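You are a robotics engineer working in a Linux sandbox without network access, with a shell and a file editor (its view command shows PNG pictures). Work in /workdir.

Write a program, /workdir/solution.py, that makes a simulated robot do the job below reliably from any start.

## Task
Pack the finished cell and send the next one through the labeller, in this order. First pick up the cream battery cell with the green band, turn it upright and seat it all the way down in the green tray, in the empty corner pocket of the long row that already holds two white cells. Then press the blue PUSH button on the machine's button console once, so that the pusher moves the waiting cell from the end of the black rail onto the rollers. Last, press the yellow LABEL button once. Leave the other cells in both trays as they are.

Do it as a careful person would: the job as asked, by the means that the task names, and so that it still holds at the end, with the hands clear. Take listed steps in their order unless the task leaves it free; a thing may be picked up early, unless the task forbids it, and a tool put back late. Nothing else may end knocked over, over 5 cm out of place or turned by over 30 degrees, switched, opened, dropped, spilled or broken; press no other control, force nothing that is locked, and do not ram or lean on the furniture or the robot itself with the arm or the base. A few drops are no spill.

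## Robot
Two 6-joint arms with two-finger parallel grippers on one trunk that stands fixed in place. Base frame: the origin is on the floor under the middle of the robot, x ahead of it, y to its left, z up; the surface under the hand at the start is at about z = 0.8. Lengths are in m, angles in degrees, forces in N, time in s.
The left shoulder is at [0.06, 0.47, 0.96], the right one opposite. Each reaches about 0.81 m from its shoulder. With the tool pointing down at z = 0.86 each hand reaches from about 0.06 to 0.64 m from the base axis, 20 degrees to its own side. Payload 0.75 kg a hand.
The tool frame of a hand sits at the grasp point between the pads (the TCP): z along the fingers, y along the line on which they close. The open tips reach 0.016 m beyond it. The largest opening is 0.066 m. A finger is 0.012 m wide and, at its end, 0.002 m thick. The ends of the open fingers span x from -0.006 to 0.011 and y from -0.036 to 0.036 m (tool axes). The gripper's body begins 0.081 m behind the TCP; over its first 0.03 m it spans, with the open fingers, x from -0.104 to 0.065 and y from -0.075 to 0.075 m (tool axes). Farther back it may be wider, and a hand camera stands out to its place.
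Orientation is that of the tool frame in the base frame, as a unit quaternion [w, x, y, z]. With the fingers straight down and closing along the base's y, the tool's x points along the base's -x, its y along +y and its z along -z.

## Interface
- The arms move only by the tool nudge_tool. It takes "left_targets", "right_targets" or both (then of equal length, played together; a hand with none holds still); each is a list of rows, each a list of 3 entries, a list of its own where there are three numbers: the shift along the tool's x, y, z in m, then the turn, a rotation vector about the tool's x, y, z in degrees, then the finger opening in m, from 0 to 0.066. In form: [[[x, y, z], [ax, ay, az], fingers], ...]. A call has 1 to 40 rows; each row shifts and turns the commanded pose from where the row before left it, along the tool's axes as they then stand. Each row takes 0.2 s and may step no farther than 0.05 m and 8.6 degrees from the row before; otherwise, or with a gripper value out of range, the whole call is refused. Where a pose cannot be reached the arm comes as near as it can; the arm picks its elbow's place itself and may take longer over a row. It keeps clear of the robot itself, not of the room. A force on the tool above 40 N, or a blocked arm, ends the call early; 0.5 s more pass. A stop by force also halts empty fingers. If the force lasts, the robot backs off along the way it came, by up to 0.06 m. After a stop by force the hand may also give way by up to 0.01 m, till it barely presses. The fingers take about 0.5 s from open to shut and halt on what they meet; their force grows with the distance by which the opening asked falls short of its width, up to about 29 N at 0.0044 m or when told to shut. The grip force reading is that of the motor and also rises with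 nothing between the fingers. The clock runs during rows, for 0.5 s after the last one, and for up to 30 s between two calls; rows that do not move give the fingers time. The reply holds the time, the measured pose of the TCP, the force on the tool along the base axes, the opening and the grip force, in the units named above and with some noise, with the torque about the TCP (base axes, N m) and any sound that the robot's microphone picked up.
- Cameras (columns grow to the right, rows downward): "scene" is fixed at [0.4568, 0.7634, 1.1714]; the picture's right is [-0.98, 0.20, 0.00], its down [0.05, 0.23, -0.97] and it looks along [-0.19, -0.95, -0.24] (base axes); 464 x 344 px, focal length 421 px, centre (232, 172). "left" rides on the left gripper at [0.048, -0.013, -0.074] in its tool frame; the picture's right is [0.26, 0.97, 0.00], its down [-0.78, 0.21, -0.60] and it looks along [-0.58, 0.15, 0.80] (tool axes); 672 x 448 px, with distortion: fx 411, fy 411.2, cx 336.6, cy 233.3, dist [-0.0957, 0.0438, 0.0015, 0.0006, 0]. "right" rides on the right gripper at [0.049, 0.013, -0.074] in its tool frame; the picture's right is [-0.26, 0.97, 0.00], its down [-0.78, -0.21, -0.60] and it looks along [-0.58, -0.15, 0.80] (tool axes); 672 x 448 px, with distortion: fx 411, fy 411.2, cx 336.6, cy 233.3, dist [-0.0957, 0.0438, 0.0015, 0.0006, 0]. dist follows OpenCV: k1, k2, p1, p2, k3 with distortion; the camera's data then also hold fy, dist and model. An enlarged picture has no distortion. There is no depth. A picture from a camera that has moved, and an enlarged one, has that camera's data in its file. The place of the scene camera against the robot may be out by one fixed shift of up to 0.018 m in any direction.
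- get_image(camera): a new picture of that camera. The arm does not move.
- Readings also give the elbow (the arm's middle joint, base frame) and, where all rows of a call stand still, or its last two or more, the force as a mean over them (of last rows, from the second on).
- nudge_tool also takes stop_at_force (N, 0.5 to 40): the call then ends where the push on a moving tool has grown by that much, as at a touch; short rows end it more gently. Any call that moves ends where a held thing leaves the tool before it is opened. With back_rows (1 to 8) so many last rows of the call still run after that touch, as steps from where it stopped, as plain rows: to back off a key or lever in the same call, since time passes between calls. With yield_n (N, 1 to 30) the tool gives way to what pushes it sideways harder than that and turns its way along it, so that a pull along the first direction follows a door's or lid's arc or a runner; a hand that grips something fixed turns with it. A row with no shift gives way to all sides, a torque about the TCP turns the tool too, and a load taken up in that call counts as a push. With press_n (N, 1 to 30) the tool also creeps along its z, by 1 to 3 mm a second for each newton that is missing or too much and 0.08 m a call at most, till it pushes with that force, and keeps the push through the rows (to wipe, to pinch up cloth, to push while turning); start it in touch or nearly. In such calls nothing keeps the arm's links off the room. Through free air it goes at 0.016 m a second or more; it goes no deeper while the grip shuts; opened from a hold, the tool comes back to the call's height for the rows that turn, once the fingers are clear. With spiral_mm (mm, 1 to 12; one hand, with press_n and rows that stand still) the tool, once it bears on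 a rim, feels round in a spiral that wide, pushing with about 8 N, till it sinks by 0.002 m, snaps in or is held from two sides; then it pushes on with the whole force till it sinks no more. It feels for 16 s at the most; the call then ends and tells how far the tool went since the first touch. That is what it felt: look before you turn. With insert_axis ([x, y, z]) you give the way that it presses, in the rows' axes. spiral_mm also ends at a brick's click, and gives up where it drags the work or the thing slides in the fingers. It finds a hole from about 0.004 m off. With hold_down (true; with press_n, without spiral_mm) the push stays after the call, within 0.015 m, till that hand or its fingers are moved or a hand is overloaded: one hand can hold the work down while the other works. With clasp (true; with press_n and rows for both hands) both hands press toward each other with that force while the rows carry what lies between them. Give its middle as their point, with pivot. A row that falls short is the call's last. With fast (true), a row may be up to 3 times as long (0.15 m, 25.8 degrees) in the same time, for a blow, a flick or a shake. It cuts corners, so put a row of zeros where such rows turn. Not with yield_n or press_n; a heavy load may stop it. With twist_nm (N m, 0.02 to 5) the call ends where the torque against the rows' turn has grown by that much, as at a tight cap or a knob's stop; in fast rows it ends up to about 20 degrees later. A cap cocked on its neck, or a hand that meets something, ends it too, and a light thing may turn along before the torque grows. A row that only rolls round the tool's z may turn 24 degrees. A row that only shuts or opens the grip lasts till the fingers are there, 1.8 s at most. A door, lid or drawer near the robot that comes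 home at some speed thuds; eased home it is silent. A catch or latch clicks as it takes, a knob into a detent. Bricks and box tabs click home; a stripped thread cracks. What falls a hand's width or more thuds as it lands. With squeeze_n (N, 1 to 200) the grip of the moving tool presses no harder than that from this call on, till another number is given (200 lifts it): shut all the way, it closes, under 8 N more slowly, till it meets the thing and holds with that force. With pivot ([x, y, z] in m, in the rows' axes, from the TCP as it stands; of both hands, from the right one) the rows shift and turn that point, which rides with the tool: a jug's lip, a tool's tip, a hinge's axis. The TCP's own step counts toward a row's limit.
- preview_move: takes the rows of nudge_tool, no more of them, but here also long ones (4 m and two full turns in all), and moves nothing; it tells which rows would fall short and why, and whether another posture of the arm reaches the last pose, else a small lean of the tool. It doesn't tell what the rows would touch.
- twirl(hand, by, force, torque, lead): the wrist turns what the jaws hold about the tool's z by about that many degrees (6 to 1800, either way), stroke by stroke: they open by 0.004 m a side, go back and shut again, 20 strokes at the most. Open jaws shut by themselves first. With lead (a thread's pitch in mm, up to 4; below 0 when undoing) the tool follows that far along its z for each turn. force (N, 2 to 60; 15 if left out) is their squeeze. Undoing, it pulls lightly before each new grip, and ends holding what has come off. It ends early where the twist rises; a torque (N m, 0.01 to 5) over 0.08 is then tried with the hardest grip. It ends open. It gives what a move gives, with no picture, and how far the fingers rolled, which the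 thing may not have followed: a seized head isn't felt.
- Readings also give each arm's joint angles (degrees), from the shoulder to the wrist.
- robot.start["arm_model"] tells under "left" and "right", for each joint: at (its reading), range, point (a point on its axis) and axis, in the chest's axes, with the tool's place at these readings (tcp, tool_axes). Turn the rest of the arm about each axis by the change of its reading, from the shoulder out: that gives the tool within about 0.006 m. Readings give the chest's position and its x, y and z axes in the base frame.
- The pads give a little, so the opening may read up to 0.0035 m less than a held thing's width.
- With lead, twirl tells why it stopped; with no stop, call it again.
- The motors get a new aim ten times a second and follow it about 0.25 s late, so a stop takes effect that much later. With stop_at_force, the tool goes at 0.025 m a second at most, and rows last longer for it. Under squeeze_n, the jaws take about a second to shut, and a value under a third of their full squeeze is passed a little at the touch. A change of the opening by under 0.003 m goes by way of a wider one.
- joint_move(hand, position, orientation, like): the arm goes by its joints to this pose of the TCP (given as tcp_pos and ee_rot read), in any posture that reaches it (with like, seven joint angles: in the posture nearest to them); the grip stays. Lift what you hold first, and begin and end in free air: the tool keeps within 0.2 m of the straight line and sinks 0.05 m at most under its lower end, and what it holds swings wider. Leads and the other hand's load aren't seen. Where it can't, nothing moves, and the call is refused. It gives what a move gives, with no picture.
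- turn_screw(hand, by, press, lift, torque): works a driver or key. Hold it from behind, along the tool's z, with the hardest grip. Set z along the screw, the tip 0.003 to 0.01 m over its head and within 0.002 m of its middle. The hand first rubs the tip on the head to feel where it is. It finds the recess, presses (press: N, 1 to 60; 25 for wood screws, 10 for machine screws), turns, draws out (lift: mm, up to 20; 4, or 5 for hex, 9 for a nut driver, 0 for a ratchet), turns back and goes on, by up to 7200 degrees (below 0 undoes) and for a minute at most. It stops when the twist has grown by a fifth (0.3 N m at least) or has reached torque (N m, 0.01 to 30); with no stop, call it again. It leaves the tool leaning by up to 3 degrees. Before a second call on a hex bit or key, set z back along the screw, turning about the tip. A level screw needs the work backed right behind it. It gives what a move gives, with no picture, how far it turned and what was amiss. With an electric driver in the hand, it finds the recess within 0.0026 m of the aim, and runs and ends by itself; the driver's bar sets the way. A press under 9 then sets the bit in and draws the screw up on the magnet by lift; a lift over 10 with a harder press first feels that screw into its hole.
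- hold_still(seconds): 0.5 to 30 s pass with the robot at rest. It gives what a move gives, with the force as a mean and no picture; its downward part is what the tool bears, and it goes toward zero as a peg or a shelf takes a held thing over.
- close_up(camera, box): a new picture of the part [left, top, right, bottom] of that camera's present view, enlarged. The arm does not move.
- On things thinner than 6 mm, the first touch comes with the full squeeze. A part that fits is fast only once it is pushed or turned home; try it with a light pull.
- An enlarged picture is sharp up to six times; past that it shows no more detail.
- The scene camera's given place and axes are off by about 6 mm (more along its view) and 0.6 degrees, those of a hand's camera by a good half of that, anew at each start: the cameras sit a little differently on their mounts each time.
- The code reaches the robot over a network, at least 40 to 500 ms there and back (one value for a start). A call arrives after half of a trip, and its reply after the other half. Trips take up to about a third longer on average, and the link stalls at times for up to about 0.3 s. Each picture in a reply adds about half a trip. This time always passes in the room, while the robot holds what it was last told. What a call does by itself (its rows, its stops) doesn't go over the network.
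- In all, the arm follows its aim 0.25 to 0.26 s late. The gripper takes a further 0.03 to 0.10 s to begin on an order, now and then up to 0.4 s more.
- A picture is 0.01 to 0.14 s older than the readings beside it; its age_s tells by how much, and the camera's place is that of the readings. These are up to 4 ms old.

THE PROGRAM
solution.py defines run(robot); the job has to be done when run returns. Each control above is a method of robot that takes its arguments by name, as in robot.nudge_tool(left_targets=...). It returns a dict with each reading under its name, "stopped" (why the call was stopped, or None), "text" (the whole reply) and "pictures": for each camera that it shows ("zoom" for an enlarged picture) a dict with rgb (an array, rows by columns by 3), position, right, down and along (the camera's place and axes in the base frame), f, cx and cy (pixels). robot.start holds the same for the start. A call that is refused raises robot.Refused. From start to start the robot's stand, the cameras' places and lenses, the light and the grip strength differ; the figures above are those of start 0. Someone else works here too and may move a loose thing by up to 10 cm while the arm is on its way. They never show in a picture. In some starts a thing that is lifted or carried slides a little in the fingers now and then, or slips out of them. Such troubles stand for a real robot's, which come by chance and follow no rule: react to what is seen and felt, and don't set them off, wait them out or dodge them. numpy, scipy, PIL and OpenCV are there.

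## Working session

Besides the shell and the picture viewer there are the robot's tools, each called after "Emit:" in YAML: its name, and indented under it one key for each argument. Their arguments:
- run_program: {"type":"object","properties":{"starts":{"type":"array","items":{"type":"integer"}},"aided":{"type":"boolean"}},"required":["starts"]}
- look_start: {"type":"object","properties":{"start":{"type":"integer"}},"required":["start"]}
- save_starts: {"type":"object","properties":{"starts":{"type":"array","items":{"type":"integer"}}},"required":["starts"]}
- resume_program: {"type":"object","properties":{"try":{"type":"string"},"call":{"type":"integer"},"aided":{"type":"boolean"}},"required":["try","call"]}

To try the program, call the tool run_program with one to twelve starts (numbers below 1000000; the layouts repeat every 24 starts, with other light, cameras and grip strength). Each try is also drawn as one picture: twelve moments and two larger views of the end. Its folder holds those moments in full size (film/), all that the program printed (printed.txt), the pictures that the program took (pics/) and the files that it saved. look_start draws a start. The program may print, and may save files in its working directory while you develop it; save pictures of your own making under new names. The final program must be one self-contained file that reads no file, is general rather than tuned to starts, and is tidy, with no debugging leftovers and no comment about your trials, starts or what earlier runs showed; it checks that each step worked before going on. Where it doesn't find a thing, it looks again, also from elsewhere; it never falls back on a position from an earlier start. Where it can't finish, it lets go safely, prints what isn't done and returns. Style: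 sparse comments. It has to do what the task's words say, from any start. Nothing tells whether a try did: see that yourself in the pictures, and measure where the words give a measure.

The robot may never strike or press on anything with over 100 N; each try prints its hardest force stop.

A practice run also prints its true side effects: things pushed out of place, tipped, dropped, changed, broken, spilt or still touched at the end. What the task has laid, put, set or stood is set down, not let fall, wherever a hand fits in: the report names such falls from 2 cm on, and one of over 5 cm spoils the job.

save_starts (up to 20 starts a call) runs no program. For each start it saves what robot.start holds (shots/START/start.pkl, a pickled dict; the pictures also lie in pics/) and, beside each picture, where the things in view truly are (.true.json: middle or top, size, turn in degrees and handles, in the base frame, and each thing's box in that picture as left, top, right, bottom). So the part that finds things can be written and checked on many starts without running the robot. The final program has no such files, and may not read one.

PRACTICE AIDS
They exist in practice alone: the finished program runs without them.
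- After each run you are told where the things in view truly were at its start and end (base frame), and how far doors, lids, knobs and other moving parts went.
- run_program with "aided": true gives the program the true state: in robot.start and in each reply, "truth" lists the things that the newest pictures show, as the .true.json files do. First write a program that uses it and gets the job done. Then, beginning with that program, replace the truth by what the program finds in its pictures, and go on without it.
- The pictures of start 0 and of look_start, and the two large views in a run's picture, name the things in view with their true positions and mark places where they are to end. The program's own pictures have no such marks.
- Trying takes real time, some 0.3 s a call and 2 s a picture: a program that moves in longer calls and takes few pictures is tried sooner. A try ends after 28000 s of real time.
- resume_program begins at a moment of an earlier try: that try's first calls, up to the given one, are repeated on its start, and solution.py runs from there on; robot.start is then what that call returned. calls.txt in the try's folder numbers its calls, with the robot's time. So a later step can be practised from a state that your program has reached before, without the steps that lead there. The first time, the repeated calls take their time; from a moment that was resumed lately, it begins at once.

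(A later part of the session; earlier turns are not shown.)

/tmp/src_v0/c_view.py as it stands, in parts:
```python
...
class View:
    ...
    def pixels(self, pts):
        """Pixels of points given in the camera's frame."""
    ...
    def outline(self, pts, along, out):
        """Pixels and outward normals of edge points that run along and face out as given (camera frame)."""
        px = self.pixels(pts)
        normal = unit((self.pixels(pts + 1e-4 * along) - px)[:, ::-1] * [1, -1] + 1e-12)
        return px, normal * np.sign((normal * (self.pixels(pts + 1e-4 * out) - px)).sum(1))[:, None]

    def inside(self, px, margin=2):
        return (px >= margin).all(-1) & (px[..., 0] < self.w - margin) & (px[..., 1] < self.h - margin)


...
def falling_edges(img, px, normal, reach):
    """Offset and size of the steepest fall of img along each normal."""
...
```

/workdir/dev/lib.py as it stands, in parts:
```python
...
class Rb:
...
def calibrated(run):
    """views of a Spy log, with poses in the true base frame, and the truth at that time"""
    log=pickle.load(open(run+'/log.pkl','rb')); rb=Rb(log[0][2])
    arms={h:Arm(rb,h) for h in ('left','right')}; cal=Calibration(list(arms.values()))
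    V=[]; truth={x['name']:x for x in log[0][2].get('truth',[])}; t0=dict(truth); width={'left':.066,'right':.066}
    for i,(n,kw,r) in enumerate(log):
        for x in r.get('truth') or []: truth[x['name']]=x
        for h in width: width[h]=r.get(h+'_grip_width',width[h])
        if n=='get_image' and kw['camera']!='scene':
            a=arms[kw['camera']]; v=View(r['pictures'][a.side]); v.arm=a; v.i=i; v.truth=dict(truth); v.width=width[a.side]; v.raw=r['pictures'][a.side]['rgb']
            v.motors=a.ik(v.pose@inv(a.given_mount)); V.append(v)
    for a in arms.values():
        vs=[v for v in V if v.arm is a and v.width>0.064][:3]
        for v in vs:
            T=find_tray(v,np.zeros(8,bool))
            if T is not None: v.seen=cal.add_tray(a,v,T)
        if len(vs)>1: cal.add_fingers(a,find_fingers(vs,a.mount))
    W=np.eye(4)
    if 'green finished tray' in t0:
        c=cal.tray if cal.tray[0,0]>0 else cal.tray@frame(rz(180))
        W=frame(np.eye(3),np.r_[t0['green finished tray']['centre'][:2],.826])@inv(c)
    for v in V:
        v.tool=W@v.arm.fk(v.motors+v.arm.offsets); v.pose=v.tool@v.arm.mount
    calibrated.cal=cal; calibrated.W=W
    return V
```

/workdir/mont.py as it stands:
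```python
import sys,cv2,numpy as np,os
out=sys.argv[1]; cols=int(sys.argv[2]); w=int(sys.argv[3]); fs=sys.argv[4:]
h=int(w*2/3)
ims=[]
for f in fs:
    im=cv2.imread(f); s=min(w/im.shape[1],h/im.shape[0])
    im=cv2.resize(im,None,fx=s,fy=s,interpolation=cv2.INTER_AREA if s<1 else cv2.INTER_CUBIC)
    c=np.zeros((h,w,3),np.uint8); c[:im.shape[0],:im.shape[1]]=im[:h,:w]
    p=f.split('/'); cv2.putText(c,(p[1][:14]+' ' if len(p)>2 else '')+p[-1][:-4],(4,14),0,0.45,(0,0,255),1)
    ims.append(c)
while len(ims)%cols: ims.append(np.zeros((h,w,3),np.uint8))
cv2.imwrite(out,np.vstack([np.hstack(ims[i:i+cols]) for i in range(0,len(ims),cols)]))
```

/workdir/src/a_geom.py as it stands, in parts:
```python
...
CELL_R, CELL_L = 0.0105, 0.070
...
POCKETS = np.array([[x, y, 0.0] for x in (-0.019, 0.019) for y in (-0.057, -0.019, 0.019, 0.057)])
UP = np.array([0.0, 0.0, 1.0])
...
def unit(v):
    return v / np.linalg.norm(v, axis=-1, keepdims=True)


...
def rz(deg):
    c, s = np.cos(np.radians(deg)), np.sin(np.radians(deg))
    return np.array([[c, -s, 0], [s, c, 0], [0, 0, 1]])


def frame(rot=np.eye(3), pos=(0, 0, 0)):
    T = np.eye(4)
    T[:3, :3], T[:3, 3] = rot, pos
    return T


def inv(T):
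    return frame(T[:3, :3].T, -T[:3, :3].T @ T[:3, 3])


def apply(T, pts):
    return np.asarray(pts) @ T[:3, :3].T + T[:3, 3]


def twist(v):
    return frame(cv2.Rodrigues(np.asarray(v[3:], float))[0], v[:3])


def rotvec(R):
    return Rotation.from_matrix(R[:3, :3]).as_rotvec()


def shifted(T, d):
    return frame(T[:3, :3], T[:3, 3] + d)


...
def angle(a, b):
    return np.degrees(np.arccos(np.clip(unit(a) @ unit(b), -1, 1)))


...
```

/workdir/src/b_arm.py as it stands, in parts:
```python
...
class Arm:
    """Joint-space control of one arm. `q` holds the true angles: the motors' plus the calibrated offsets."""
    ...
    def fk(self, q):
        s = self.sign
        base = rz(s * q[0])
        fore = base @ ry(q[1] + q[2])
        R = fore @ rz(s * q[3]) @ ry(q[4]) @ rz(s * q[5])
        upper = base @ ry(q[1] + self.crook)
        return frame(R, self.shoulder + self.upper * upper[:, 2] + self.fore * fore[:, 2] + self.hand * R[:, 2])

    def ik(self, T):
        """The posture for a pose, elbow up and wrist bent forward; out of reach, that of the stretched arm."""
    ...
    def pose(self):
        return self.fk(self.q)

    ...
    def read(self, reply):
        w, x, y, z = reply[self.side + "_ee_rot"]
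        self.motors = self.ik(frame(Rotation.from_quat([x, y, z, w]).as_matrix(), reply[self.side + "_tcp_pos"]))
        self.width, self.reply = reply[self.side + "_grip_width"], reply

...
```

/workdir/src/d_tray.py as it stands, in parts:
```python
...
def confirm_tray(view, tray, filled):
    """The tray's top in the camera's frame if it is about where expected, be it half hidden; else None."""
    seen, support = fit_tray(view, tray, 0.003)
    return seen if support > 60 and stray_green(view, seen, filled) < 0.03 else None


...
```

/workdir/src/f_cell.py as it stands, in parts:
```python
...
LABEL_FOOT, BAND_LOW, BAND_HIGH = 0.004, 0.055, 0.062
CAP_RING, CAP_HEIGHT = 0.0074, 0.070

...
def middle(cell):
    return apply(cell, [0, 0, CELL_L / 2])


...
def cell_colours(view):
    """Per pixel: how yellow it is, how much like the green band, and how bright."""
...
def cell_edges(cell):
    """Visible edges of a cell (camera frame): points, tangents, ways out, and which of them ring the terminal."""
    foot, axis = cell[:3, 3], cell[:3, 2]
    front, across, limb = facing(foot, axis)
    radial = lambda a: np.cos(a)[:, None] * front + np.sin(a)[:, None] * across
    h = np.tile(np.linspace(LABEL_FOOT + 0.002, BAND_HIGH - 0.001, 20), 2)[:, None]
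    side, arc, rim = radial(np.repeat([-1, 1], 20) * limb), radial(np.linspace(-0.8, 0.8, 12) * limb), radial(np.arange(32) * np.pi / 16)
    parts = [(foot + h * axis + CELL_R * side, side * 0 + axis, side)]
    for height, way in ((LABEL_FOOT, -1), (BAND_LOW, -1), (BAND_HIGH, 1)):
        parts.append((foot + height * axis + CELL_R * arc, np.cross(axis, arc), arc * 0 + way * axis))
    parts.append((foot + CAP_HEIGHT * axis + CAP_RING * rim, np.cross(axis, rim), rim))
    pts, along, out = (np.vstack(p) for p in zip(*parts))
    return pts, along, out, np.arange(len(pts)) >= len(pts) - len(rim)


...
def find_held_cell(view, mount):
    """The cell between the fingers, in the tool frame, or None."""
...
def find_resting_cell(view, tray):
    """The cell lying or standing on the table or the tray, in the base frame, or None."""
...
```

```bash
cd /workdir && cut -c1-210 runs/012_start2/trace.txt; tail -8 runs/012_start2/calls.txt | cut -c1-200; grep -n "nudge\|press" runs/012_start0/trace.txt | tail -22 | cut -c1-150
```

```text
4 t12 note_console True [509.7 -56.6 861. ]
23 t86 note_console True [516.8 -72.  861. ]
23 t86 note_cell True [379.7  93.3 810.3] 88 0.02 ([0.38, 0.095, 0.811], 0.0, 90)
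23 t86 survey  [array([ 0.7,  0.1, -0.2, -0.9, -0.5, -0.7]), array([-0.2, -0.3,  0.2,  0. ,  0.6,  0.3])] n 8 1 cost 9.4 tray [387.9 -91.6 826. ] con [516.8 -72.  861. ] -0.7
26 t100 note_cell True [378.7  91.  815.4] 89 0.02 ([0.38, 0.095, 0.811], 0.0, 90)
28 t105 nudge  [-1.6  0.8 -0.3] -> [379.   63.7 843.3] [1.8, 1.1, 3.8]
29 t105 note_cell True [379.2  93.6 814.1] 90 -0.0 ([0.38, 0.095, 0.811], 0.0, 90)
31 t108 note_cell True [379.2  93.6 814.1] 90 0.0 ([0.38, 0.095, 0.811], 0.0, 90)
32 t110 nudge  [ 0.6 -0.8 -1.3] -> [378.6  73.8 820.7] [-15.2, -17.8, 3.6]
33 t111 nudge  [ 0.5 -0.2  2.3] -> [379.5  73.9 821.3] [6.5, 10.2, -8.2]
36 t117 pick True right [ 53.  47.  67.  31.  41. -56.] 0.0203 ([0.381, 0.096, 0.825], 1.0, 90)
37 t117 gauge  [-38.    0.6  37.7] [46.7 -0.3]
40 t128 gauge  [-38.6   0.2  40.6] [45.7  0.1]
40 t128 find_tray_again True [387.7 -90.7 826.6]
40 t128 bring True [ 73.  49.  61. -52.  88. -66.] foot-rim [ 0.8  0.1 11.7] tilt [-1.6  0.3] ([0.372, -0.033, 0.871], 89.0, 1)
41 t130 nudge  [-0.8 -0.1 -8.7] -> [361.  -25.8 886.5] [-6.7, -21.6, 2.8]
42 t132 nudge  [-1.5 -2.7 -2. ] -> [359.1 -28.9 883.9] [7.9, 26.7, -6.7]
43 t133 nudge  [0.6 1.2 0.6] -> [359.7 -26.2 884.3] [-5.9, -23.6, 3.9]
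44 t134 nudge  [ 0.  -1.8  0.2] -> [359.7 -27.5 884. ] [6.9, 26.2, -6.6]
45 t136 nudge  [-0.  -0.4 -5. ] -> [360.3 -27.8 878.7] [-4.8, -15.7, 3.0]
46 t139 nudge  [-0.6  0.2 -5. ] -> [359.9 -28.5 874.7] [-3.0, -13.0, 3.2]
46 t139 sink 0.8198226582634798 foot-rim [ 0.1 -1.3 -6.8] tilt [-1.5  1.6] ([0.37, -0.033, 0.852], 90.0, 2)
48 t144 nudge  [-0.4 -1.  -5. ] -> [362.4 -27.6 861.1] [-5.6, -7.1, 8.6]
48 t144 sink 0.8058524429785773 foot-rim [  1.4   1.6 -20.8] tilt [-0.4 -0.4] ([0.371, -0.031, 0.838], 90.0, 0)
49 t144 gauge  [-36.4   1.   43.4] [43.8 -0.6]
49 t144 find_tray_again True [387.9 -90.2 826.4]
52 t152 seat True
54 t160 find_tray_again True [388.8 -91.7 825.5]
54 t160 note_cell True [370.5 -33.4 838.1] -127 1.0 ([0.371, -0.031, 0.838], 90.0, 0)
54 t160 find_cell 
54 t160 pack 
56 t165 note_console False
60 t173 nudge  [-0. -0. -5.] -> [519.  -68.2 884. ] [-5.0, -4.3, 4.1]
61 t176 nudge  [-0. -0. -5.] -> [519.9 -67.4 880.6] [-17.8, -15.2, 0.5]
62 t178 nudge  [-0. -0. -5.] -> [521.4 -65.7 878.9] [3.0, 2.2, 5.5]
63 t180 nudge  [-0. -0. -5.] -> [522.2 -65.2 878.5] [-12.3, -10.7, 3.8]
64 t183 nudge  [ -0.  -0. -12.] -> [525.8 -59.2 873.4] [0.7, 0.9, 4.5]
66 t185 EXC press Stopped('stopped in row 5 (right hand): the force on the tool passed its limit at 40 N (the readings are from after the stop); the commanded pose is now the measured one')
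59 171.1 s nudge_tool
60 173.3 s nudge_tool
61 175.5 s nudge_tool
62 177.7 s nudge_tool
63 179.9 s nudge_tool
64 183.0 s nudge_tool
65 183.1 s get_image
66 184.7 s nudge_tool
33:55 t172 nudge  [ 1.6 -0.5  1.3] -> [367.1  74.7 883.7] [-7.6, 6.9, 4.7]
34:56 t173 nudge  [-0.4  0.8  0.5] -> [365.1  76.1 881.8] [8.5, -7.9, -9.0]
35:57 t175 nudge  [ 1.7 -1.   2.4] -> [366.   75.4 883.8] [-2.1, 0.8, -7.5]
36:58 t176 nudge  [ 1.  -0.2  0.3] -> [367.5  75.  884.3] [-8.6, 8.1, 1.1]
37:59 t178 nudge  [-0.8  0.3 -0.1] -> [367.9  75.3 885.2] [11.5, -10.4, -6.9]
38:60 t179 nudge  [-1.5  0.1 -1. ] -> [366.7  74.4 886. ] [11.4, -9.6, -5.5]
39:61 t181 nudge  [-0.3  1.2 -1.9] -> [364.7  75.1 883.3] [-0.7, -2.2, 4.0]
40:62 t184 nudge  [ 2.2  0.  -5. ] -> [366.4  75.1 878.9] [-9.3, 8.7, 4.2]
41:63 t186 nudge  [ 0.7 -0.4 -5. ] -> [367.4  75.9 874.6] [-8.7, 8.6, 4.0]
43:65 t192 nudge  [-1.5 -0.3 -5. ] -> [367.9  75.2 859.3] [-7.8, 9.8, 7.1]
53:78 t227 nudge  [-0. -0. -5.] -> [517.3  34.4 885.7] [-5.3, 5.7, 2.7]
54:79 t230 nudge  [-0. -0. -5.] -> [518.1  33.1 884.9] [-2.3, 2.6, 4.8]
55:80 t232 nudge  [-0. -0. -5.] -> [518.6  32.6 884.3] [7.1, -5.8, 5.8]
56:81 t235 nudge  [-0. -0. -5.] -> [518.   33.5 882.3] [3.1, -2.6, 4.2]
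57:82 t238 nudge  [ -0.  -0. -12.] -> [516.8  33.7 876.3] [-9.9, 11.0, 2.1]
58:95 t259 press 
60:101 t271 nudge  [-0. -0. -5.] -> [516.8  -5.8 883.5] [8.7, -9.8, 4.9]
61:102 t274 nudge  [-0. -0. -5.] -> [515.9  -4.7 879.7] [-6.1, 6.0, 4.3]
62:103 t276 nudge  [-0. -0. -5.] -> [515.4  -4.3 877.2] [-17.8, 18.0, 0.3]
63:104 t279 nudge  [-0. -0. -5.] -> [515.9  -4.8 877. ] [4.3, -5.3, 6.3]
64:105 t282 nudge  [ -0.  -0. -12.] -> [516.2  -5.1 873.8] [-8.1, 6.8, 5.0]
65:118 t303 press 
```

```bash
cd /workdir && ls runs/012_start1/pics/*.png | tail -18 > /tmp/l.txt; python3 mont.py /tmp/m.png 5 400 $(cat /tmp/l.txt); python3 - <<'EOF'
import pickle
for k in (0,1,2):
    log=pickle.load(open(f'/workdir/runs/012_start{k}/log.pkl','rb'))
    for i,(n,kw,r) in enumerate(log):
        ex=[l for l in r.get('text','').split('\n') if not l.startswith(('left','right','chest','time'))]
        if n!='get_image' and i and ex: print(k,i,n,ex)
EOF
```

```text
0 105 nudge_tool ['heard: click']
1 111 nudge_tool ['heard: click']
1 137 nudge_tool ['heard: click']
2 63 nudge_tool ['heard: click']
2 64 nudge_tool ['heard: click, click, click']
2 66 nudge_tool ['stops so far: 1, the hardest at 40 N', 'stopped in row 5 (right hand): the force on the tool passed its limit at 40 N (the readings are from after the stop); the commanded pose is now the measured one']
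```

View /tmp/m.png

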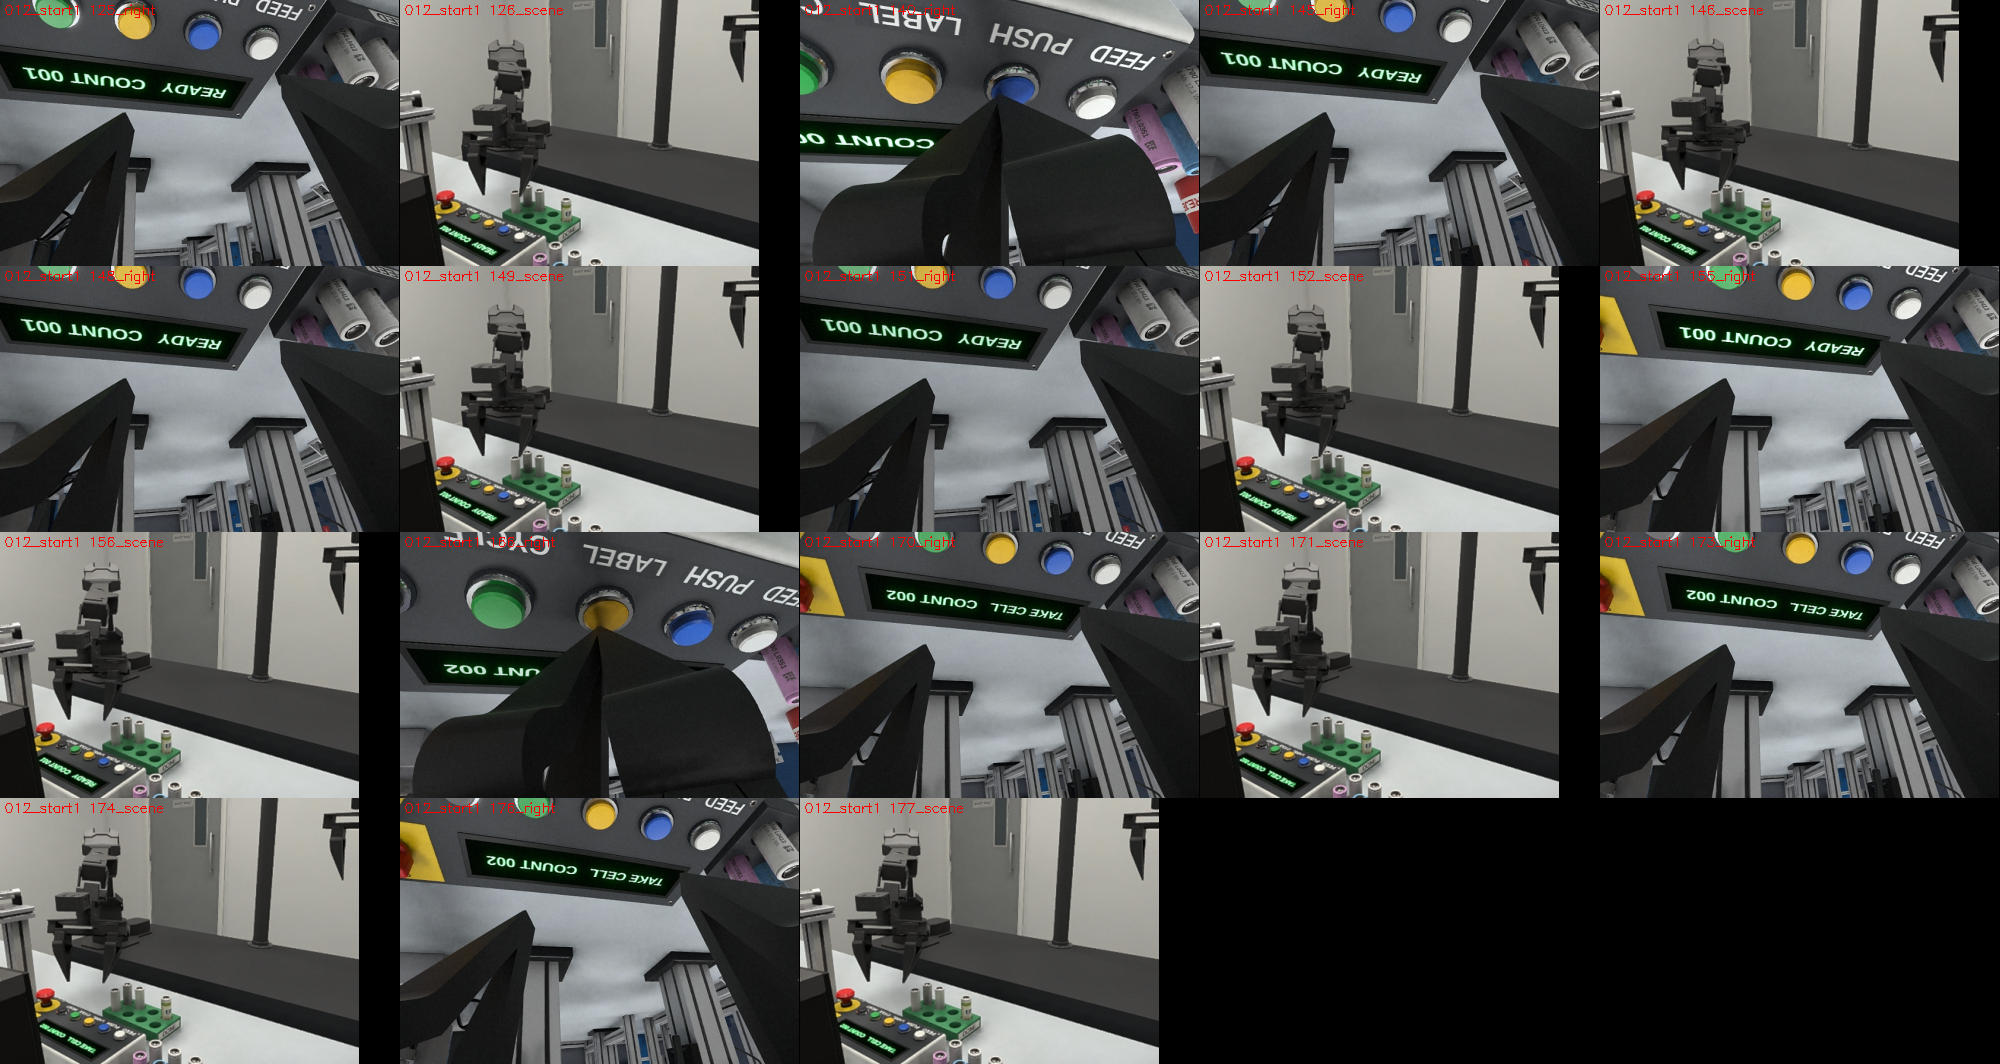

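```bash
cd /workdir && python3 mont.py /tmp/m2.png 3 600 runs/012_start2/pics/0{57,66}_right.png runs/012_start0/pics/07[45]_left.png runs/012_start0/pics/08[34]_left.png 2>/dev/null || ls runs/012_start2/pics runs/012_start0/pics | grep png | tr '\n' ' '; sed -n 10,46p runs/012_start0/trace.txt | cut -c1-170;  grep "nudge" runs/012_start1/trace.txt | tail -14
```

```text
000_left.png 000_right.png 000_scene.png 005_left.png 008_left.png 011_left.png 015_left.png 019_right.png 023_right.png 026_right.png 030_right.png 035_left.png 040_left.png 051_left.png 057_left.png 061_left.png 063_left.png 071_left.png 086_left.png 094_left.png 096_left.png 097_scene.png 106_left.png 111_left.png 112_scene.png 114_left.png 115_scene.png 117_left.png 118_scene.png 121_left.png 122_scene.png 131_left.png 136_left.png 137_scene.png 139_left.png 140_scene.png 142_left.png 143_scene.png 000_left.png 000_right.png 000_scene.png 005_left.png 009_left.png 012_left.png 016_left.png 020_right.png 024_right.png 027_right.png 031_right.png 035_right.png 039_right.png 041_right.png 049_right.png 053_right.png 064_right.png 071_right.png 073_right.png 074_scene.png 083_right.png 31 t120 nudge  [ 1.  -1.3  0.4] -> [374.5 177.9 816.7] [-13.3, 16.5, 1.9]
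32 t122 nudge  [-0.9  0.8  1.5] -> [374.7 177.6 817.5] [7.4, -7.2, -8.6]
33 t123 nudge  [-1.1  1.1  0.7] -> [374.7 177.7 819.6] [13.0, -16.6, -6.0]
34 t124 nudge  [-1.1  1.1 -1.4] -> [371.7 180.1 816.5] [-3.3, 4.1, 3.0]
35 t126 nudge  [ 1.9 -1.4  1.6] -> [373.1 180.5 820. ] [1.4, -2.3, -7.5]
36 t128 nudge  [ 0.4 -1.8 -1.8] -> [374.2 178.7 819.9] [-12.4, 17.1, 2.2]
37 t128 note_cell True [373.3 198.4 808.6] 91 -0.01 ([0.38, 0.195, 0.811], 0.0, 90)
38 t130 nudge  [-1.6  0.3 -1.8] -> [373.7 178.9 817.6] [0.0, 1.1, 3.3]
41 t137 pick True left [ 52.  44.  74. -20.  91. 148.] 0.0202 ([0.381, 0.193, 0.824], 1.0, 90)
42 t137 gauge  [-45.2   1.4  42. ] [47.5 -0.8]
45 t151 gauge  [-40.6   0.3  37.6] [46.9 -0.6]
45 t151 find_tray_again True [386.6  12.5 825.8]
47 t154 gauge  [-40.6   0.4  37.6] [46.9 -0.6]
47 t154 find_tray_again True [386.7  12.6 826.1]
47 t154 bring True [ 44.  17. 121. 114.  23.  48.] foot-rim [-2.4  1.9 10.1] tilt [ 0.6 -0.3] ([0.369, 0.068, 0.869], 51.0, 1)
48 t158 nudge  [ 2.4 -1.9 -7.1] -> [365.   76.9 882.4] [-8.8, 10.6, 2.9]
49 t159 nudge  [ 0.4 -1.4  1.6] -> [365.5  75.6 883.2] [0.4, 2.5, -8.4]
50 t162 nudge  [-0.5  0.  -5. ] -> [365.2  74.2 882.7] [-9.8, 6.7, 6.4]
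50 t162 sink 0.8276974725653662 foot-rim [ 0.4 -1.3  1.6] tilt [ 0.6 -0.9] ([0.374, 0.063, 0.861], 51.0, 1)
53 t167 gauge  [-40.7   0.3  37.6] [46.9 -0.5]
53 t167 find_tray_again True [387.6  11.9 826.1]
53 t167 bring True [ 44.  16. 120. 114.  23.  48.] foot-rim [ 1.9 -1.8 17.4] tilt [-0.6  0.2] ([0.375, 0.064, 0.876], 52.0, 1)
54 t170 nudge  [ -1.9   1.8 -14.4] -> [365.3  75.6 882.9] [-9.2, 11.1, 1.3]
55 t172 nudge  [ 1.6 -0.5  1.3] -> [367.1  74.7 883.7] [-7.6, 6.9, 4.7]
56 t173 nudge  [-0.4  0.8  0.5] -> [365.1  76.1 881.8] [8.5, -7.9, -9.0]
57 t175 nudge  [ 1.7 -1.   2.4] -> [366.   75.4 883.8] [-2.1, 0.8, -7.5]
58 t176 nudge  [ 1.  -0.2  0.3] -> [367.5  75.  884.3] [-8.6, 8.1, 1.1]
59 t178 nudge  [-0.8  0.3 -0.1] -> [367.9  75.3 885.2] [11.5, -10.4, -6.9]
60 t179 nudge  [-1.5  0.1 -1. ] -> [366.7  74.4 886. ] [11.4, -9.6, -5.5]
61 t181 nudge  [-0.3  1.2 -1.9] -> [364.7  75.1 883.3] [-0.7, -2.2, 4.0]
62 t184 nudge  [ 2.2  0.  -5. ] -> [366.4  75.1 878.9] [-9.3, 8.7, 4.2]
63 t186 nudge  [ 0.7 -0.4 -5. ] -> [367.4  75.9 874.6] [-8.7, 8.6, 4.0]
63 t186 sink 0.819511371676049 foot-rim [ 0.1  1.4 -6.6] tilt [ 1.5 -1.5] ([0.375, 0.065, 0.853], 52.0, 2)
65 t192 nudge  [-1.5 -0.3 -5. ] -> [367.9  75.2 859.3] [-7.8, 9.8, 7.1]
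65 t192 sink 0.8044044391847888 foot-rim [  2.2  -0.7 -21.7] tilt [-0.2  0.1] ([0.376, 0.064, 0.838], 52.0, 0)
66 t192 gauge  [-41.1   1.5  37.3] [47.2 -1.5]
66 t192 find_tray_again True [389.9  10.3 826.1]
106 t264 nudge  [0.1 0.8 3. ] -> [523.5 -19.5 885.1] [3.6, 3.0, -7.5]
107 t266 nudge  [2.1 2.  1.9] -> [524.8 -17.3 885.3] [-11.6, -11.8, 1.6]
108 t267 nudge  [ 0.8 -0.3  1.7] -> [525.4 -17.1 887.6] [-3.1, -2.1, -8.3]
109 t270 nudge  [-0. -0. -5.] -> [526.7 -16.4 885.7] [2.6, 3.6, 5.1]
110 t272 nudge  [-0. -0. -5.] -> [525.9 -18.4 881.8] [-0.8, 1.1, 4.5]
111 t274 nudge  [-0. -0. -5.] -> [524.7 -19.9 877.3] [5.7, 6.7, 6.1]
112 t277 nudge  [-0. -0. -5.] -> [523.9 -20.8 876.3] [0.5, 1.7, 7.5]
113 t280 nudge  [ -0.  -0. -12.] -> [524.2 -20.6 876.1] [-16.3, -17.4, 7.4]
132 t310 nudge  [0.6 0.8 1.2] -> [525.2 -58.2 886.1] [-14.3, -13.3, -0.5]
133 t312 nudge  [-0. -0. -5.] -> [526.5 -56.8 883.6] [-2.2, -1.1, 3.6]
134 t314 nudge  [-0. -0. -5.] -> [526.1 -58.2 879.6] [-12.0, -10.7, 2.0]
135 t317 nudge  [-0. -0. -5.] -> [527.  -57.4 878.9] [-7.3, -5.6, 4.2]
136 t319 nudge  [-0. -0. -5.] -> [527.5 -57.  878.4] [-6.2, -3.9, 5.0]
137 t322 nudge  [ -0.  -0. -12.] -> [528.2 -56.7 876.3] [-18.5, -17.2, 5.0]
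```

```bash
cd /workdir && cat > dev/t_j.py <<'EOF'
exec(open('/workdir/dev/lib.py').read())
np.set_printoptions(precision=2,suppress=True,linewidth=200,floatmode='fixed',sign=' ')
log=pickle.load(open(sys.argv[1]+'/log.pkl','rb')); arms={h:Arm(Rb(log[0][2]),h) for h in ('left','right')}
cmd={h:a.fk(a.motors) for h,a in arms.items()}
def jac(a,q):
    T=a.fk(q); return np.array([np.r_[(a.fk(q+d*.01)-T)[:3,3],rotvec(a.fk(q+d*.01)@inv(T))]/np.radians(.01) for d in np.eye(6)]).T
for i,(n,kw,r) in enumerate(log):
    if n!='nudge_tool': continue
    h='left' if 'left_targets' in kw else 'right'; a=arms[h]; q0=a.motors.copy(); c0=a.ik(cmd[h])
    for row in kw[h+'_targets']: cmd[h]=cmd[h]@twist(np.r_[row[0],np.radians(row[1])])
    a.read(r); c=a.ik(cmd[h])
    if r['stopped']: cmd[h]=a.fk(a.motors)
    if int(sys.argv[2])<=i<=int(sys.argv[3]):
        tau=jac(a,a.motors).T@np.r_[r[h+'_force'],r[h+'_wrist_torque']]
        print(i,len(kw[h+'_targets']),'dc',(c-c0)[:3],'dq',a.motors-q0,'c-q',(c-a.motors)[:3],'tau',tau)
EOF
python3 dev/t_j.py runs/012_start0 47 65 | sed 's/  */ /g'; echo; python3 dev/t_j.py runs/012_start2 58 66 | sed 's/  */ /g'
```

```text
48 6 dc [-0.42 1.56 -1.05] dq [-0.19 1.62 -1.00 -0.27 -0.04 0.17] c-q [ 0.02 0.53 -0.58] tau [ 0.35 -0.51 3.58 -0.58 0.14 -0.12]
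49 3 dc [ 0.32 -1.71 -0.16] dq [ 0.19 0.05 -0.11 1.00 -0.16 -0.88] c-q [ 0.15 -1.23 -0.63] tau [-0.75 4.08 3.22 -0.27 -0.88 0.05]
50 8 dc [ 0.04 2.47 -0.19] dq [ 0.14 0.19 -0.28 -0.47 -0.08 0.06] c-q [ 0.06 1.05 -0.54] tau [ 1.40 -2.20 1.87 -0.21 0.50 0.07]
51 10 dc [ 0.00 -4.08 -0.46] dq [-0.03 -1.59 -0.72 -6.51 -0.86 6.59] c-q [ 0.09 -1.44 -0.29] tau [ 0.00 4.16 3.39 -0.35 -0.48 0.04]
52 6 dc [-0.13 -0.36 1.82] dq [-0.09 -0.50 1.12 5.95 0.79 -5.69] c-q [ 0.05 -1.29 0.42] tau [-0.60 1.99 -2.92 0.31 -0.57 -0.08]
54 8 dc [-0.00 3.71 -1.10] dq [-0.09 1.96 -0.19 0.34 0.26 -0.35] c-q [ 0.14 0.46 -0.49] tau [ 0.15 0.32 4.35 -0.44 -0.10 0.08]
55 3 dc [-0.18 0.00 -0.18] dq [ 0.03 0.14 -0.14 1.39 0.00 -1.12] c-q [-0.06 0.32 -0.52] tau [ 0.79 -1.49 1.95 -0.37 0.28 -0.08]
56 3 dc [ 0.00 -1.83 1.08] dq [ 0.03 -0.08 0.33 -0.51 -0.08 0.35] c-q [-0.10 -1.42 0.23] tau [-0.74 3.42 -1.02 0.24 -0.59 0.06]
57 4 dc [-0.01 -0.10 -0.98] dq [-0.16 -0.10 -0.40 -1.73 0.13 1.62] c-q [ 0.06 -1.43 -0.36] tau [ 0.40 3.97 3.41 -0.36 -0.88 0.06]
58 3 dc [-0.07 1.95 -0.15] dq [ 0.00 0.10 -0.11 0.92 -0.10 -0.79] c-q [-0.02 0.43 -0.39] tau [ 0.87 0.15 3.47 -0.38 0.27 0.08]
59 3 dc [ 0.21 -1.94 0.77] dq [-0.01 -0.13 0.13 0.67 -0.01 -0.80] c-q [ 0.21 -1.38 0.25] tau [-1.22 2.41 -2.76 0.34 -0.77 -0.06]
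60 3 dc [ 0.10 0.00 0.13] dq [ 0.24 -0.12 0.15 0.85 -0.02 -0.56] c-q [ 0.07 -1.26 0.23] tau [-1.31 1.65 -3.14 0.35 -0.49 -0.10]
61 3 dc [-0.16 1.82 0.12] dq [ 0.01 0.12 0.06 -1.55 -0.03 1.35] c-q [-0.09 0.45 0.30] tau [ 0.68 -1.84 -1.52 0.14 0.32 0.00]
62 9 dc [-0.17 0.92 -1.19] dq [-0.08 0.72 -0.33 0.12 -0.14 -0.08] c-q [-0.18 0.65 -0.57] tau [ 0.95 -1.10 2.92 -0.50 0.29 -0.11]
63 8 dc [-0.00 0.64 -0.22] dq [-0.19 0.62 -0.21 -0.37 0.05 0.18] c-q [ 0.01 0.67 -0.58] tau [ 0.50 -0.81 3.04 -0.45 -0.14 -0.06]
64 12 dc [ 0.22 2.54 2.50] dq [ 0.13 2.63 1.52 12.88 2.91 -13.85] c-q [ 0.10 0.59 0.40] tau [-0.09 -3.22 -2.34 0.21 0.54 -0.06]
65 8 dc [ 0.14 0.54 -0.96] dq [-0.03 0.15 -0.19 0.02 0.17 -0.06] c-q [ 0.26 0.98 -0.37] tau [-0.11 -2.16 2.21 -0.26 0.03 0.01]

58 4 dc [ 0.00 0.00 0.00] dq [-0.03 0.47 -1.00 -0.04 0.41 0.11] c-q [-0.13 0.39 -0.37] tau [ 0.48 0.37 2.29 0.19 2.24 0.04]
59 16 dc [ 0.52 4.21 3.88] dq [ 0.25 3.83 3.93 -0.23 -8.04 -0.26] c-q [ 0.15 0.77 -0.41] tau [-0.84 -4.02 -3.14 -0.13 -0.97 0.03]
60 8 dc [ 0.00 0.47 -0.58] dq [-0.01 0.45 -0.35 -0.01 0.27 -0.10] c-q [ 0.15 0.79 -0.64] tau [ 0.01 -1.67 0.44 0.08 1.38 0.07]
61 8 dc [ 0.00 0.45 -0.36] dq [ 0.03 0.64 -0.57 -0.10 0.07 0.06] c-q [ 0.12 0.61 -0.43] tau [ 0.22 1.70 5.43 0.04 4.61 0.03]
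62 8 dc [ 0.00 0.64 -0.58] dq [ 0.01 0.51 -0.59 0.05 -0.17 -0.00] c-q [ 0.11 0.74 -0.43] tau [-0.22 -3.27 -2.37 0.09 -0.58 0.05]
63 8 dc [ 0.00 0.51 -0.59] dq [-0.03 0.42 -0.74 0.05 0.44 -0.13] c-q [ 0.14 0.82 -0.28] tau [ 0.10 -0.58 2.87 0.05 3.36 0.01]
64 12 dc [ 0.00 1.25 -1.06] dq [ 0.24 1.57 -1.88 -0.11 -0.40 0.07] c-q [-0.11 0.50 0.55] tau [ 0.13 -3.06 -2.00 0.12 -0.61 0.00]
66 9 dc [-0.36 -6.07 2.98] dq [ 0.03 -0.59 0.73 0.28 -0.56 -0.22] c-q [-0.49 -4.98 2.80] tau [ 0.96 3.83 6.12 0.13 4.19 -0.02]
```

```bash
cd /workdir && sed -i 's/^CAP_RING, CAP_HEIGHT = 0.0074, 0.070/LABEL_R, CAP_RING, CAP_HEIGHT = 0.0105, 0.0074, 0.070/' src/f_cell.py && python3 - <<'EOF'
s=open('/workdir/src/f_cell.py').read()
s=s.replace("parts = [(foot + h * axis + CELL_R * side,","parts = [(foot + h * axis + LABEL_R * side,").replace("(foot + height * axis + CELL_R * arc,","(foot + height * axis + LABEL_R * arc,")
open('/workdir/src/f_cell.py','w').write(s)
s=open('/workdir/dev/lib.py').read()
s=s.replace("v.width>0.064][:3]","v.width>0.064][:4]").replace("if T is not None: v.seen","if T is not None and v.i<30: v.seen")
open('/workdir/dev/lib.py','w').write(s)
EOF
cat > dev/t_dims.py <<'EOF'
exec(open('/workdir/dev/lib.py').read())
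filled=np.array([1,1,0,0,1,0,0,0],bool); D=[]
for run in sys.argv[1:]:
    V=calibrated(run)
    for v in V:
        c=v.truth['labelled cell']; tr=v.truth['green finished tray']
        tray=frame(rz(tr['yaw']-180),np.r_[tr['centre'][:2],.826])
        if np.linalg.norm(c['centre']-v.pose[:3,3])>0.26: continue
        seen=confirm_tray(v,tray,filled); sig=0.0018
        if seen is not None:
            pk=np.array(v.truth['green finished tray pocket two']['top'])+[0,0,.023]
            v.pose=shifted(v.pose,pk-apply(v.pose@seen,POCKETS[3])); sig=0.0006
        if v.width<0.03 and v.width>0.015:
            h=find_held_cell(v,v.arm.mount); cell=None if h is None else inv(v.arm.mount)@h
        else:
            cell=find_resting_cell(v,tray); cell=None if cell is None else inv(v.pose)@cell
        if cell is None: print(run,v.i,'none'); continue
        yellow,_,bright=cell_colours(v); pts,along,out,cap=cell_edges(cell); px,nr=v.outline(pts,along,out)
        off,fall=np.where(cap,falling_edges(-0.15*bright,px,nr,4),falling_edges(yellow,px,nr,4))
        ok=v.inside(px,3)&(~cap|(unit(pts[-1])@cell[:3,2]<-.35))&(fall>.03)
        D.append((v,cell,px+nr*off[:,None],nr,ok,np.array(c['centre']),sig,c['tilt']))
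        print(run[-10:],v.i,sig,'tilt',c['tilt'],'err',1000*(apply(v.pose,middle(cell))-c['centre']))
names=['LABEL_R','CAP_RING','BAND_LOW','BAND_HIGH','LABEL_FOOT']
pivot=frame(pos=(0,0,.035))
def res(x):
    for n,k in zip(names,x): globals()[n]=k
    o=[]
    for (v,cell,hit,nr,ok,c,sig,tilt),p in zip(D,x[5:].reshape(-1,5)):
        T=cell@pivot@twist(np.r_[p,0])@inv(pivot)
        o+=[np.arcsinh(((v.pixels(cell_edges(T)[0])-hit)*nr).sum(1)[ok])/2,(apply(v.pose,middle(T))-c)/sig,[(angle((v.pose@T)[:3,2],UP)-tilt)/.8]]
    return np.concatenate(o)
x0=np.r_[[globals()[n] for n in names],np.zeros(5*len(D))]
f=least_squares(res,x0,x_scale=np.r_[[.001]*5,np.tile([.001]*3+[.02]*2,len(D))],loss='soft_l1',max_nfev=10)
print(dict(zip(names,(f.x[:5]*1000).round(2))))
EOF
time python3 dev/t_dims.py runs/012_start0 runs/012_start1 runs/012_start2 runs/008_start8 runs/008_start9 | cut -c1-80 | awk 'NR%2==0 || /LABEL/'
```

```text
012_start0 24 0.0018 tilt 90 err [ 0.93 -3.02 -0.81]
012_start0 37 0.0018 tilt 90 err [ 0.81 -1.33 -2.41]
012_start0 45 0.0006 tilt 0 err [-0.31  1.68  2.36]
012_start0 53 0.0006 tilt 1 err [-0.45  1.27  2.41]
runs/012_start0 74 none
runs/012_start0 87 none
runs/012_start0 93 none
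runs/012_start0 106 none
runs/012_start0 113 none
runs/012_start1 9 none
012_start1 26 0.0018 tilt 90 err [-1.45 -3.62  1.55]
012_start1 33 0.0018 tilt 90 err [-1.09 -2.08 -0.02]
012_start1 40 0.0006 tilt 1 err [-0.5  -0.18  3.36]
012_start1 56 0.0006 tilt 0 err [-0.89 -0.23  2.92]
012_start1 71 0.0006 tilt 0 err [-1.05 -0.45  2.34]
012_start1 93 0.0006 tilt 1 err [-0.14  0.02  2.84]
runs/012_start1 114 none
runs/012_start1 121 none
runs/012_start1 128 none
runs/012_start1 142 none
runs/012_start1 148 none
runs/012_start2 12 none
012_start2 29 0.0018 tilt 90 err [-0.58  0.01  3.13]
012_start2 37 0.0018 tilt 90 err [-0.33 -0.27  4.05]
012_start2 49 0.0006 tilt 0 err [ 0.97 -1.45  1.75]
runs/012_start2 65 none
runs/008_start8 8 none
008_start8 21 0.0018 tilt 90 err [ 2.26 -1.26  3.5 ]
008_start8 26 0.0018 tilt 90 err [ 2.05 -1.28  3.58]
008_start8 30 0.0018 tilt 89 err [ 2.59 -1.83  3.85]
008_start8 34 0.0006 tilt 2 err [ 0.13 -0.1   2.07]
008_start8 39 0.0006 tilt 2 err [-0.2   0.38  2.65]
runs/008_start9 5 none
008_start9 19 0.0018 tilt 90 err [-0.67 -0.53 -0.27]
008_start9 23 0.0018 tilt 90 err [-0.87 -1.03 -0.26]
008_start9 28 0.0018 tilt 90 err [-0.58 -1.57  0.03]
008_start9 32 0.0018 tilt 90 err [-0.49 -0.62  0.24]
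008_start9 36 0.0006 tilt 0 err [-0.18  0.22  2.22]
008_start9 41 0.0006 tilt 0 err [0.28 0.66 2.69]
008_start9 45 0.0006 tilt 0 err [0.1  1.01 2.34]
{'LABEL_R': np.float64(10.9), 'CAP_RING': np.float64(7.58), 'BAND_LOW': np.float
real	1m20.069s
user	1m20.693s
sys	0m1.466s
```

```bash
cd /workdir && sed -i 's/^print(dict(zip(names.*/print("DIMS",names,(f.x[:5]*1000).round(2))/' dev/t_dims.py && python3 dev/t_dims.py runs/012_start0 runs/012_start1 runs/012_start2 runs/008_start8 runs/008_start9 > /tmp/dims.txt; grep DIMS /tmp/dims.txt; cut -c1-150 runs/012_start1/trace.txt | grep -v nudge | sed -n 4,40p
```

```text
DIMS ['LABEL_R', 'CAP_RING', 'BAND_LOW', 'BAND_HIGH', 'LABEL_FOOT'] [10.9   7.58 54.8  62.09  4.73]
23 t90 survey  [array([-1.3, -0.4,  0.2,  2.7, -0.9, -0.9]), array([ 0. ,  0. , -0.2,  1. , -2.2,  0.6])] n 8 1 cost 15.7 tray [395.8 -39.1 826. ] con
26 t106 note_cell True [383.5 142.3 812.5] 90 0.02 ([0.38, 0.145, 0.811], 0.0, 90)
30 t113 note_cell True [383.7 144.  811.3] 90 0.0 ([0.38, 0.145, 0.811], 0.0, 90)
33 t118 note_cell True [383.8 143.8 811. ] 90 -0.0 ([0.38, 0.145, 0.811], 0.0, 90)
36 t124 pick True right [ 56.  60.  43.  25.  51. -45.] 0.0201 ([0.379, 0.145, 0.821], 1.0, 89)
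37 t124 gauge  [-39.6   0.7  38.7] [46.9 -0.5]
40 t137 gauge  [-39.5   0.8  38.6] [46.9 -0.5]
40 t137 find_tray_again True [396.2 -38.7 826. ]
40 t137 bring True [ 74.  54.  52. -55.  84. -75.] foot-rim [ 0.2 -3.6 12.4] tilt [0.6 0.7] ([0.372, 0.014, 0.87], 100.0, 1)
46 t149 sink 0.8281392508590816 foot-rim [0.7 0.9 2.1] tilt [0.1 0.8] ([0.374, 0.017, 0.861], 100.0, 1)
49 t153 gauge  [-39.6   0.8  38.6] [46.9 -0.4]
49 t153 find_tray_again True [396.6 -38.7 826. ]
49 t153 bring True [ 74.  54.  51. -55.  84. -75.] foot-rim [ 1.5 -0.  16. ] tilt [ 0.2 -0.4] ([0.374, 0.017, 0.874], 101.0, 0)
53 t161 sink 0.8277590304694473 foot-rim [0.6 0.5 1.8] tilt [0.1 0.7] ([0.375, 0.017, 0.861], 100.0, 1)
56 t165 gauge  [-39.7   0.5  38.6] [46.9 -0.2]
56 t165 find_tray_again True [396.8 -38.3 825.8]
56 t165 bring True [ 74.  54.  51. -55.  84. -75.] foot-rim [ 1.2 -3.1 13.9] tilt [-0.2 -0.2] ([0.374, 0.015, 0.872], 100.0, 0)
59 t172 sink 0.8277557257837386 foot-rim [0.6 1.2 2. ] tilt [-0.1  0.4] ([0.375, 0.017, 0.861], 100.0, 1)
62 t177 gauge  [-39.6   0.5  38.6] [46.9 -0.2]
62 t177 find_tray_again True [397.2 -37.5 826. ]
62 t177 bring True [ 74.  55.  50. -55.  85. -76.] foot-rim [ 0.9 -1.9 15.1] tilt [0.1 0.3] ([0.375, 0.017, 0.873], 100.0, 0)
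68 t188 sink 0.828040485784971 foot-rim [1.8 0.7 2.1] tilt [-0.1  0.7] ([0.377, 0.018, 0.861], 100.0, 1)
71 t192 gauge  [-39.6   0.5  38.6] [47.  -0.1]
71 t192 find_tray_again True [397.2 -37.6 826. ]
71 t192 bring True [ 74.  55.  50. -55.  85. -76.] foot-rim [ 1.8 -1.6 13.3] tilt [0.2 0.3] ([0.376, 0.017, 0.872], 101.0, 0)
80 t208 sink 0.8279394510217685 foot-rim [1.5 2.8 1.9] tilt [0.1 0.1] ([0.377, 0.019, 0.861], 100.0, 0)
83 t212 gauge  [-39.6   0.5  38.6] [46.9 -0.1]
83 t212 find_tray_again True [397.4 -37.6 825.5]
83 t212 bring True [ 74.  54.  50. -55.  84. -75.] foot-rim [ 1.3  0.1 14.3] tilt [ 0.  -0.6] ([0.375, 0.018, 0.872], 101.0, 1)
90 t225 sink 0.8141085904946701 foot-rim [ -1.2   0.6 -11.4] tilt [0.2 1.2] ([0.374, 0.018, 0.847], 100.0, 1)
92 t230 sink 0.8050545467104085 foot-rim [  1.4   2.  -20.4] tilt [-0.5  0. ] ([0.376, 0.019, 0.838], 101.0, 0)
93 t230 gauge  [-38.6   0.3  39.8] [46.2  0.1]
93 t230 find_tray_again True [399.  -38.  826.1]
96 t240 seat True
98 t248 find_tray_again True [398.6 -37.7 825.3]
98 t248 note_cell True [381.6  19.7 838.3] -57 1.0 ([0.377, 0.019, 0.838], 101.0, 0)
98 t248 find_cell 
```

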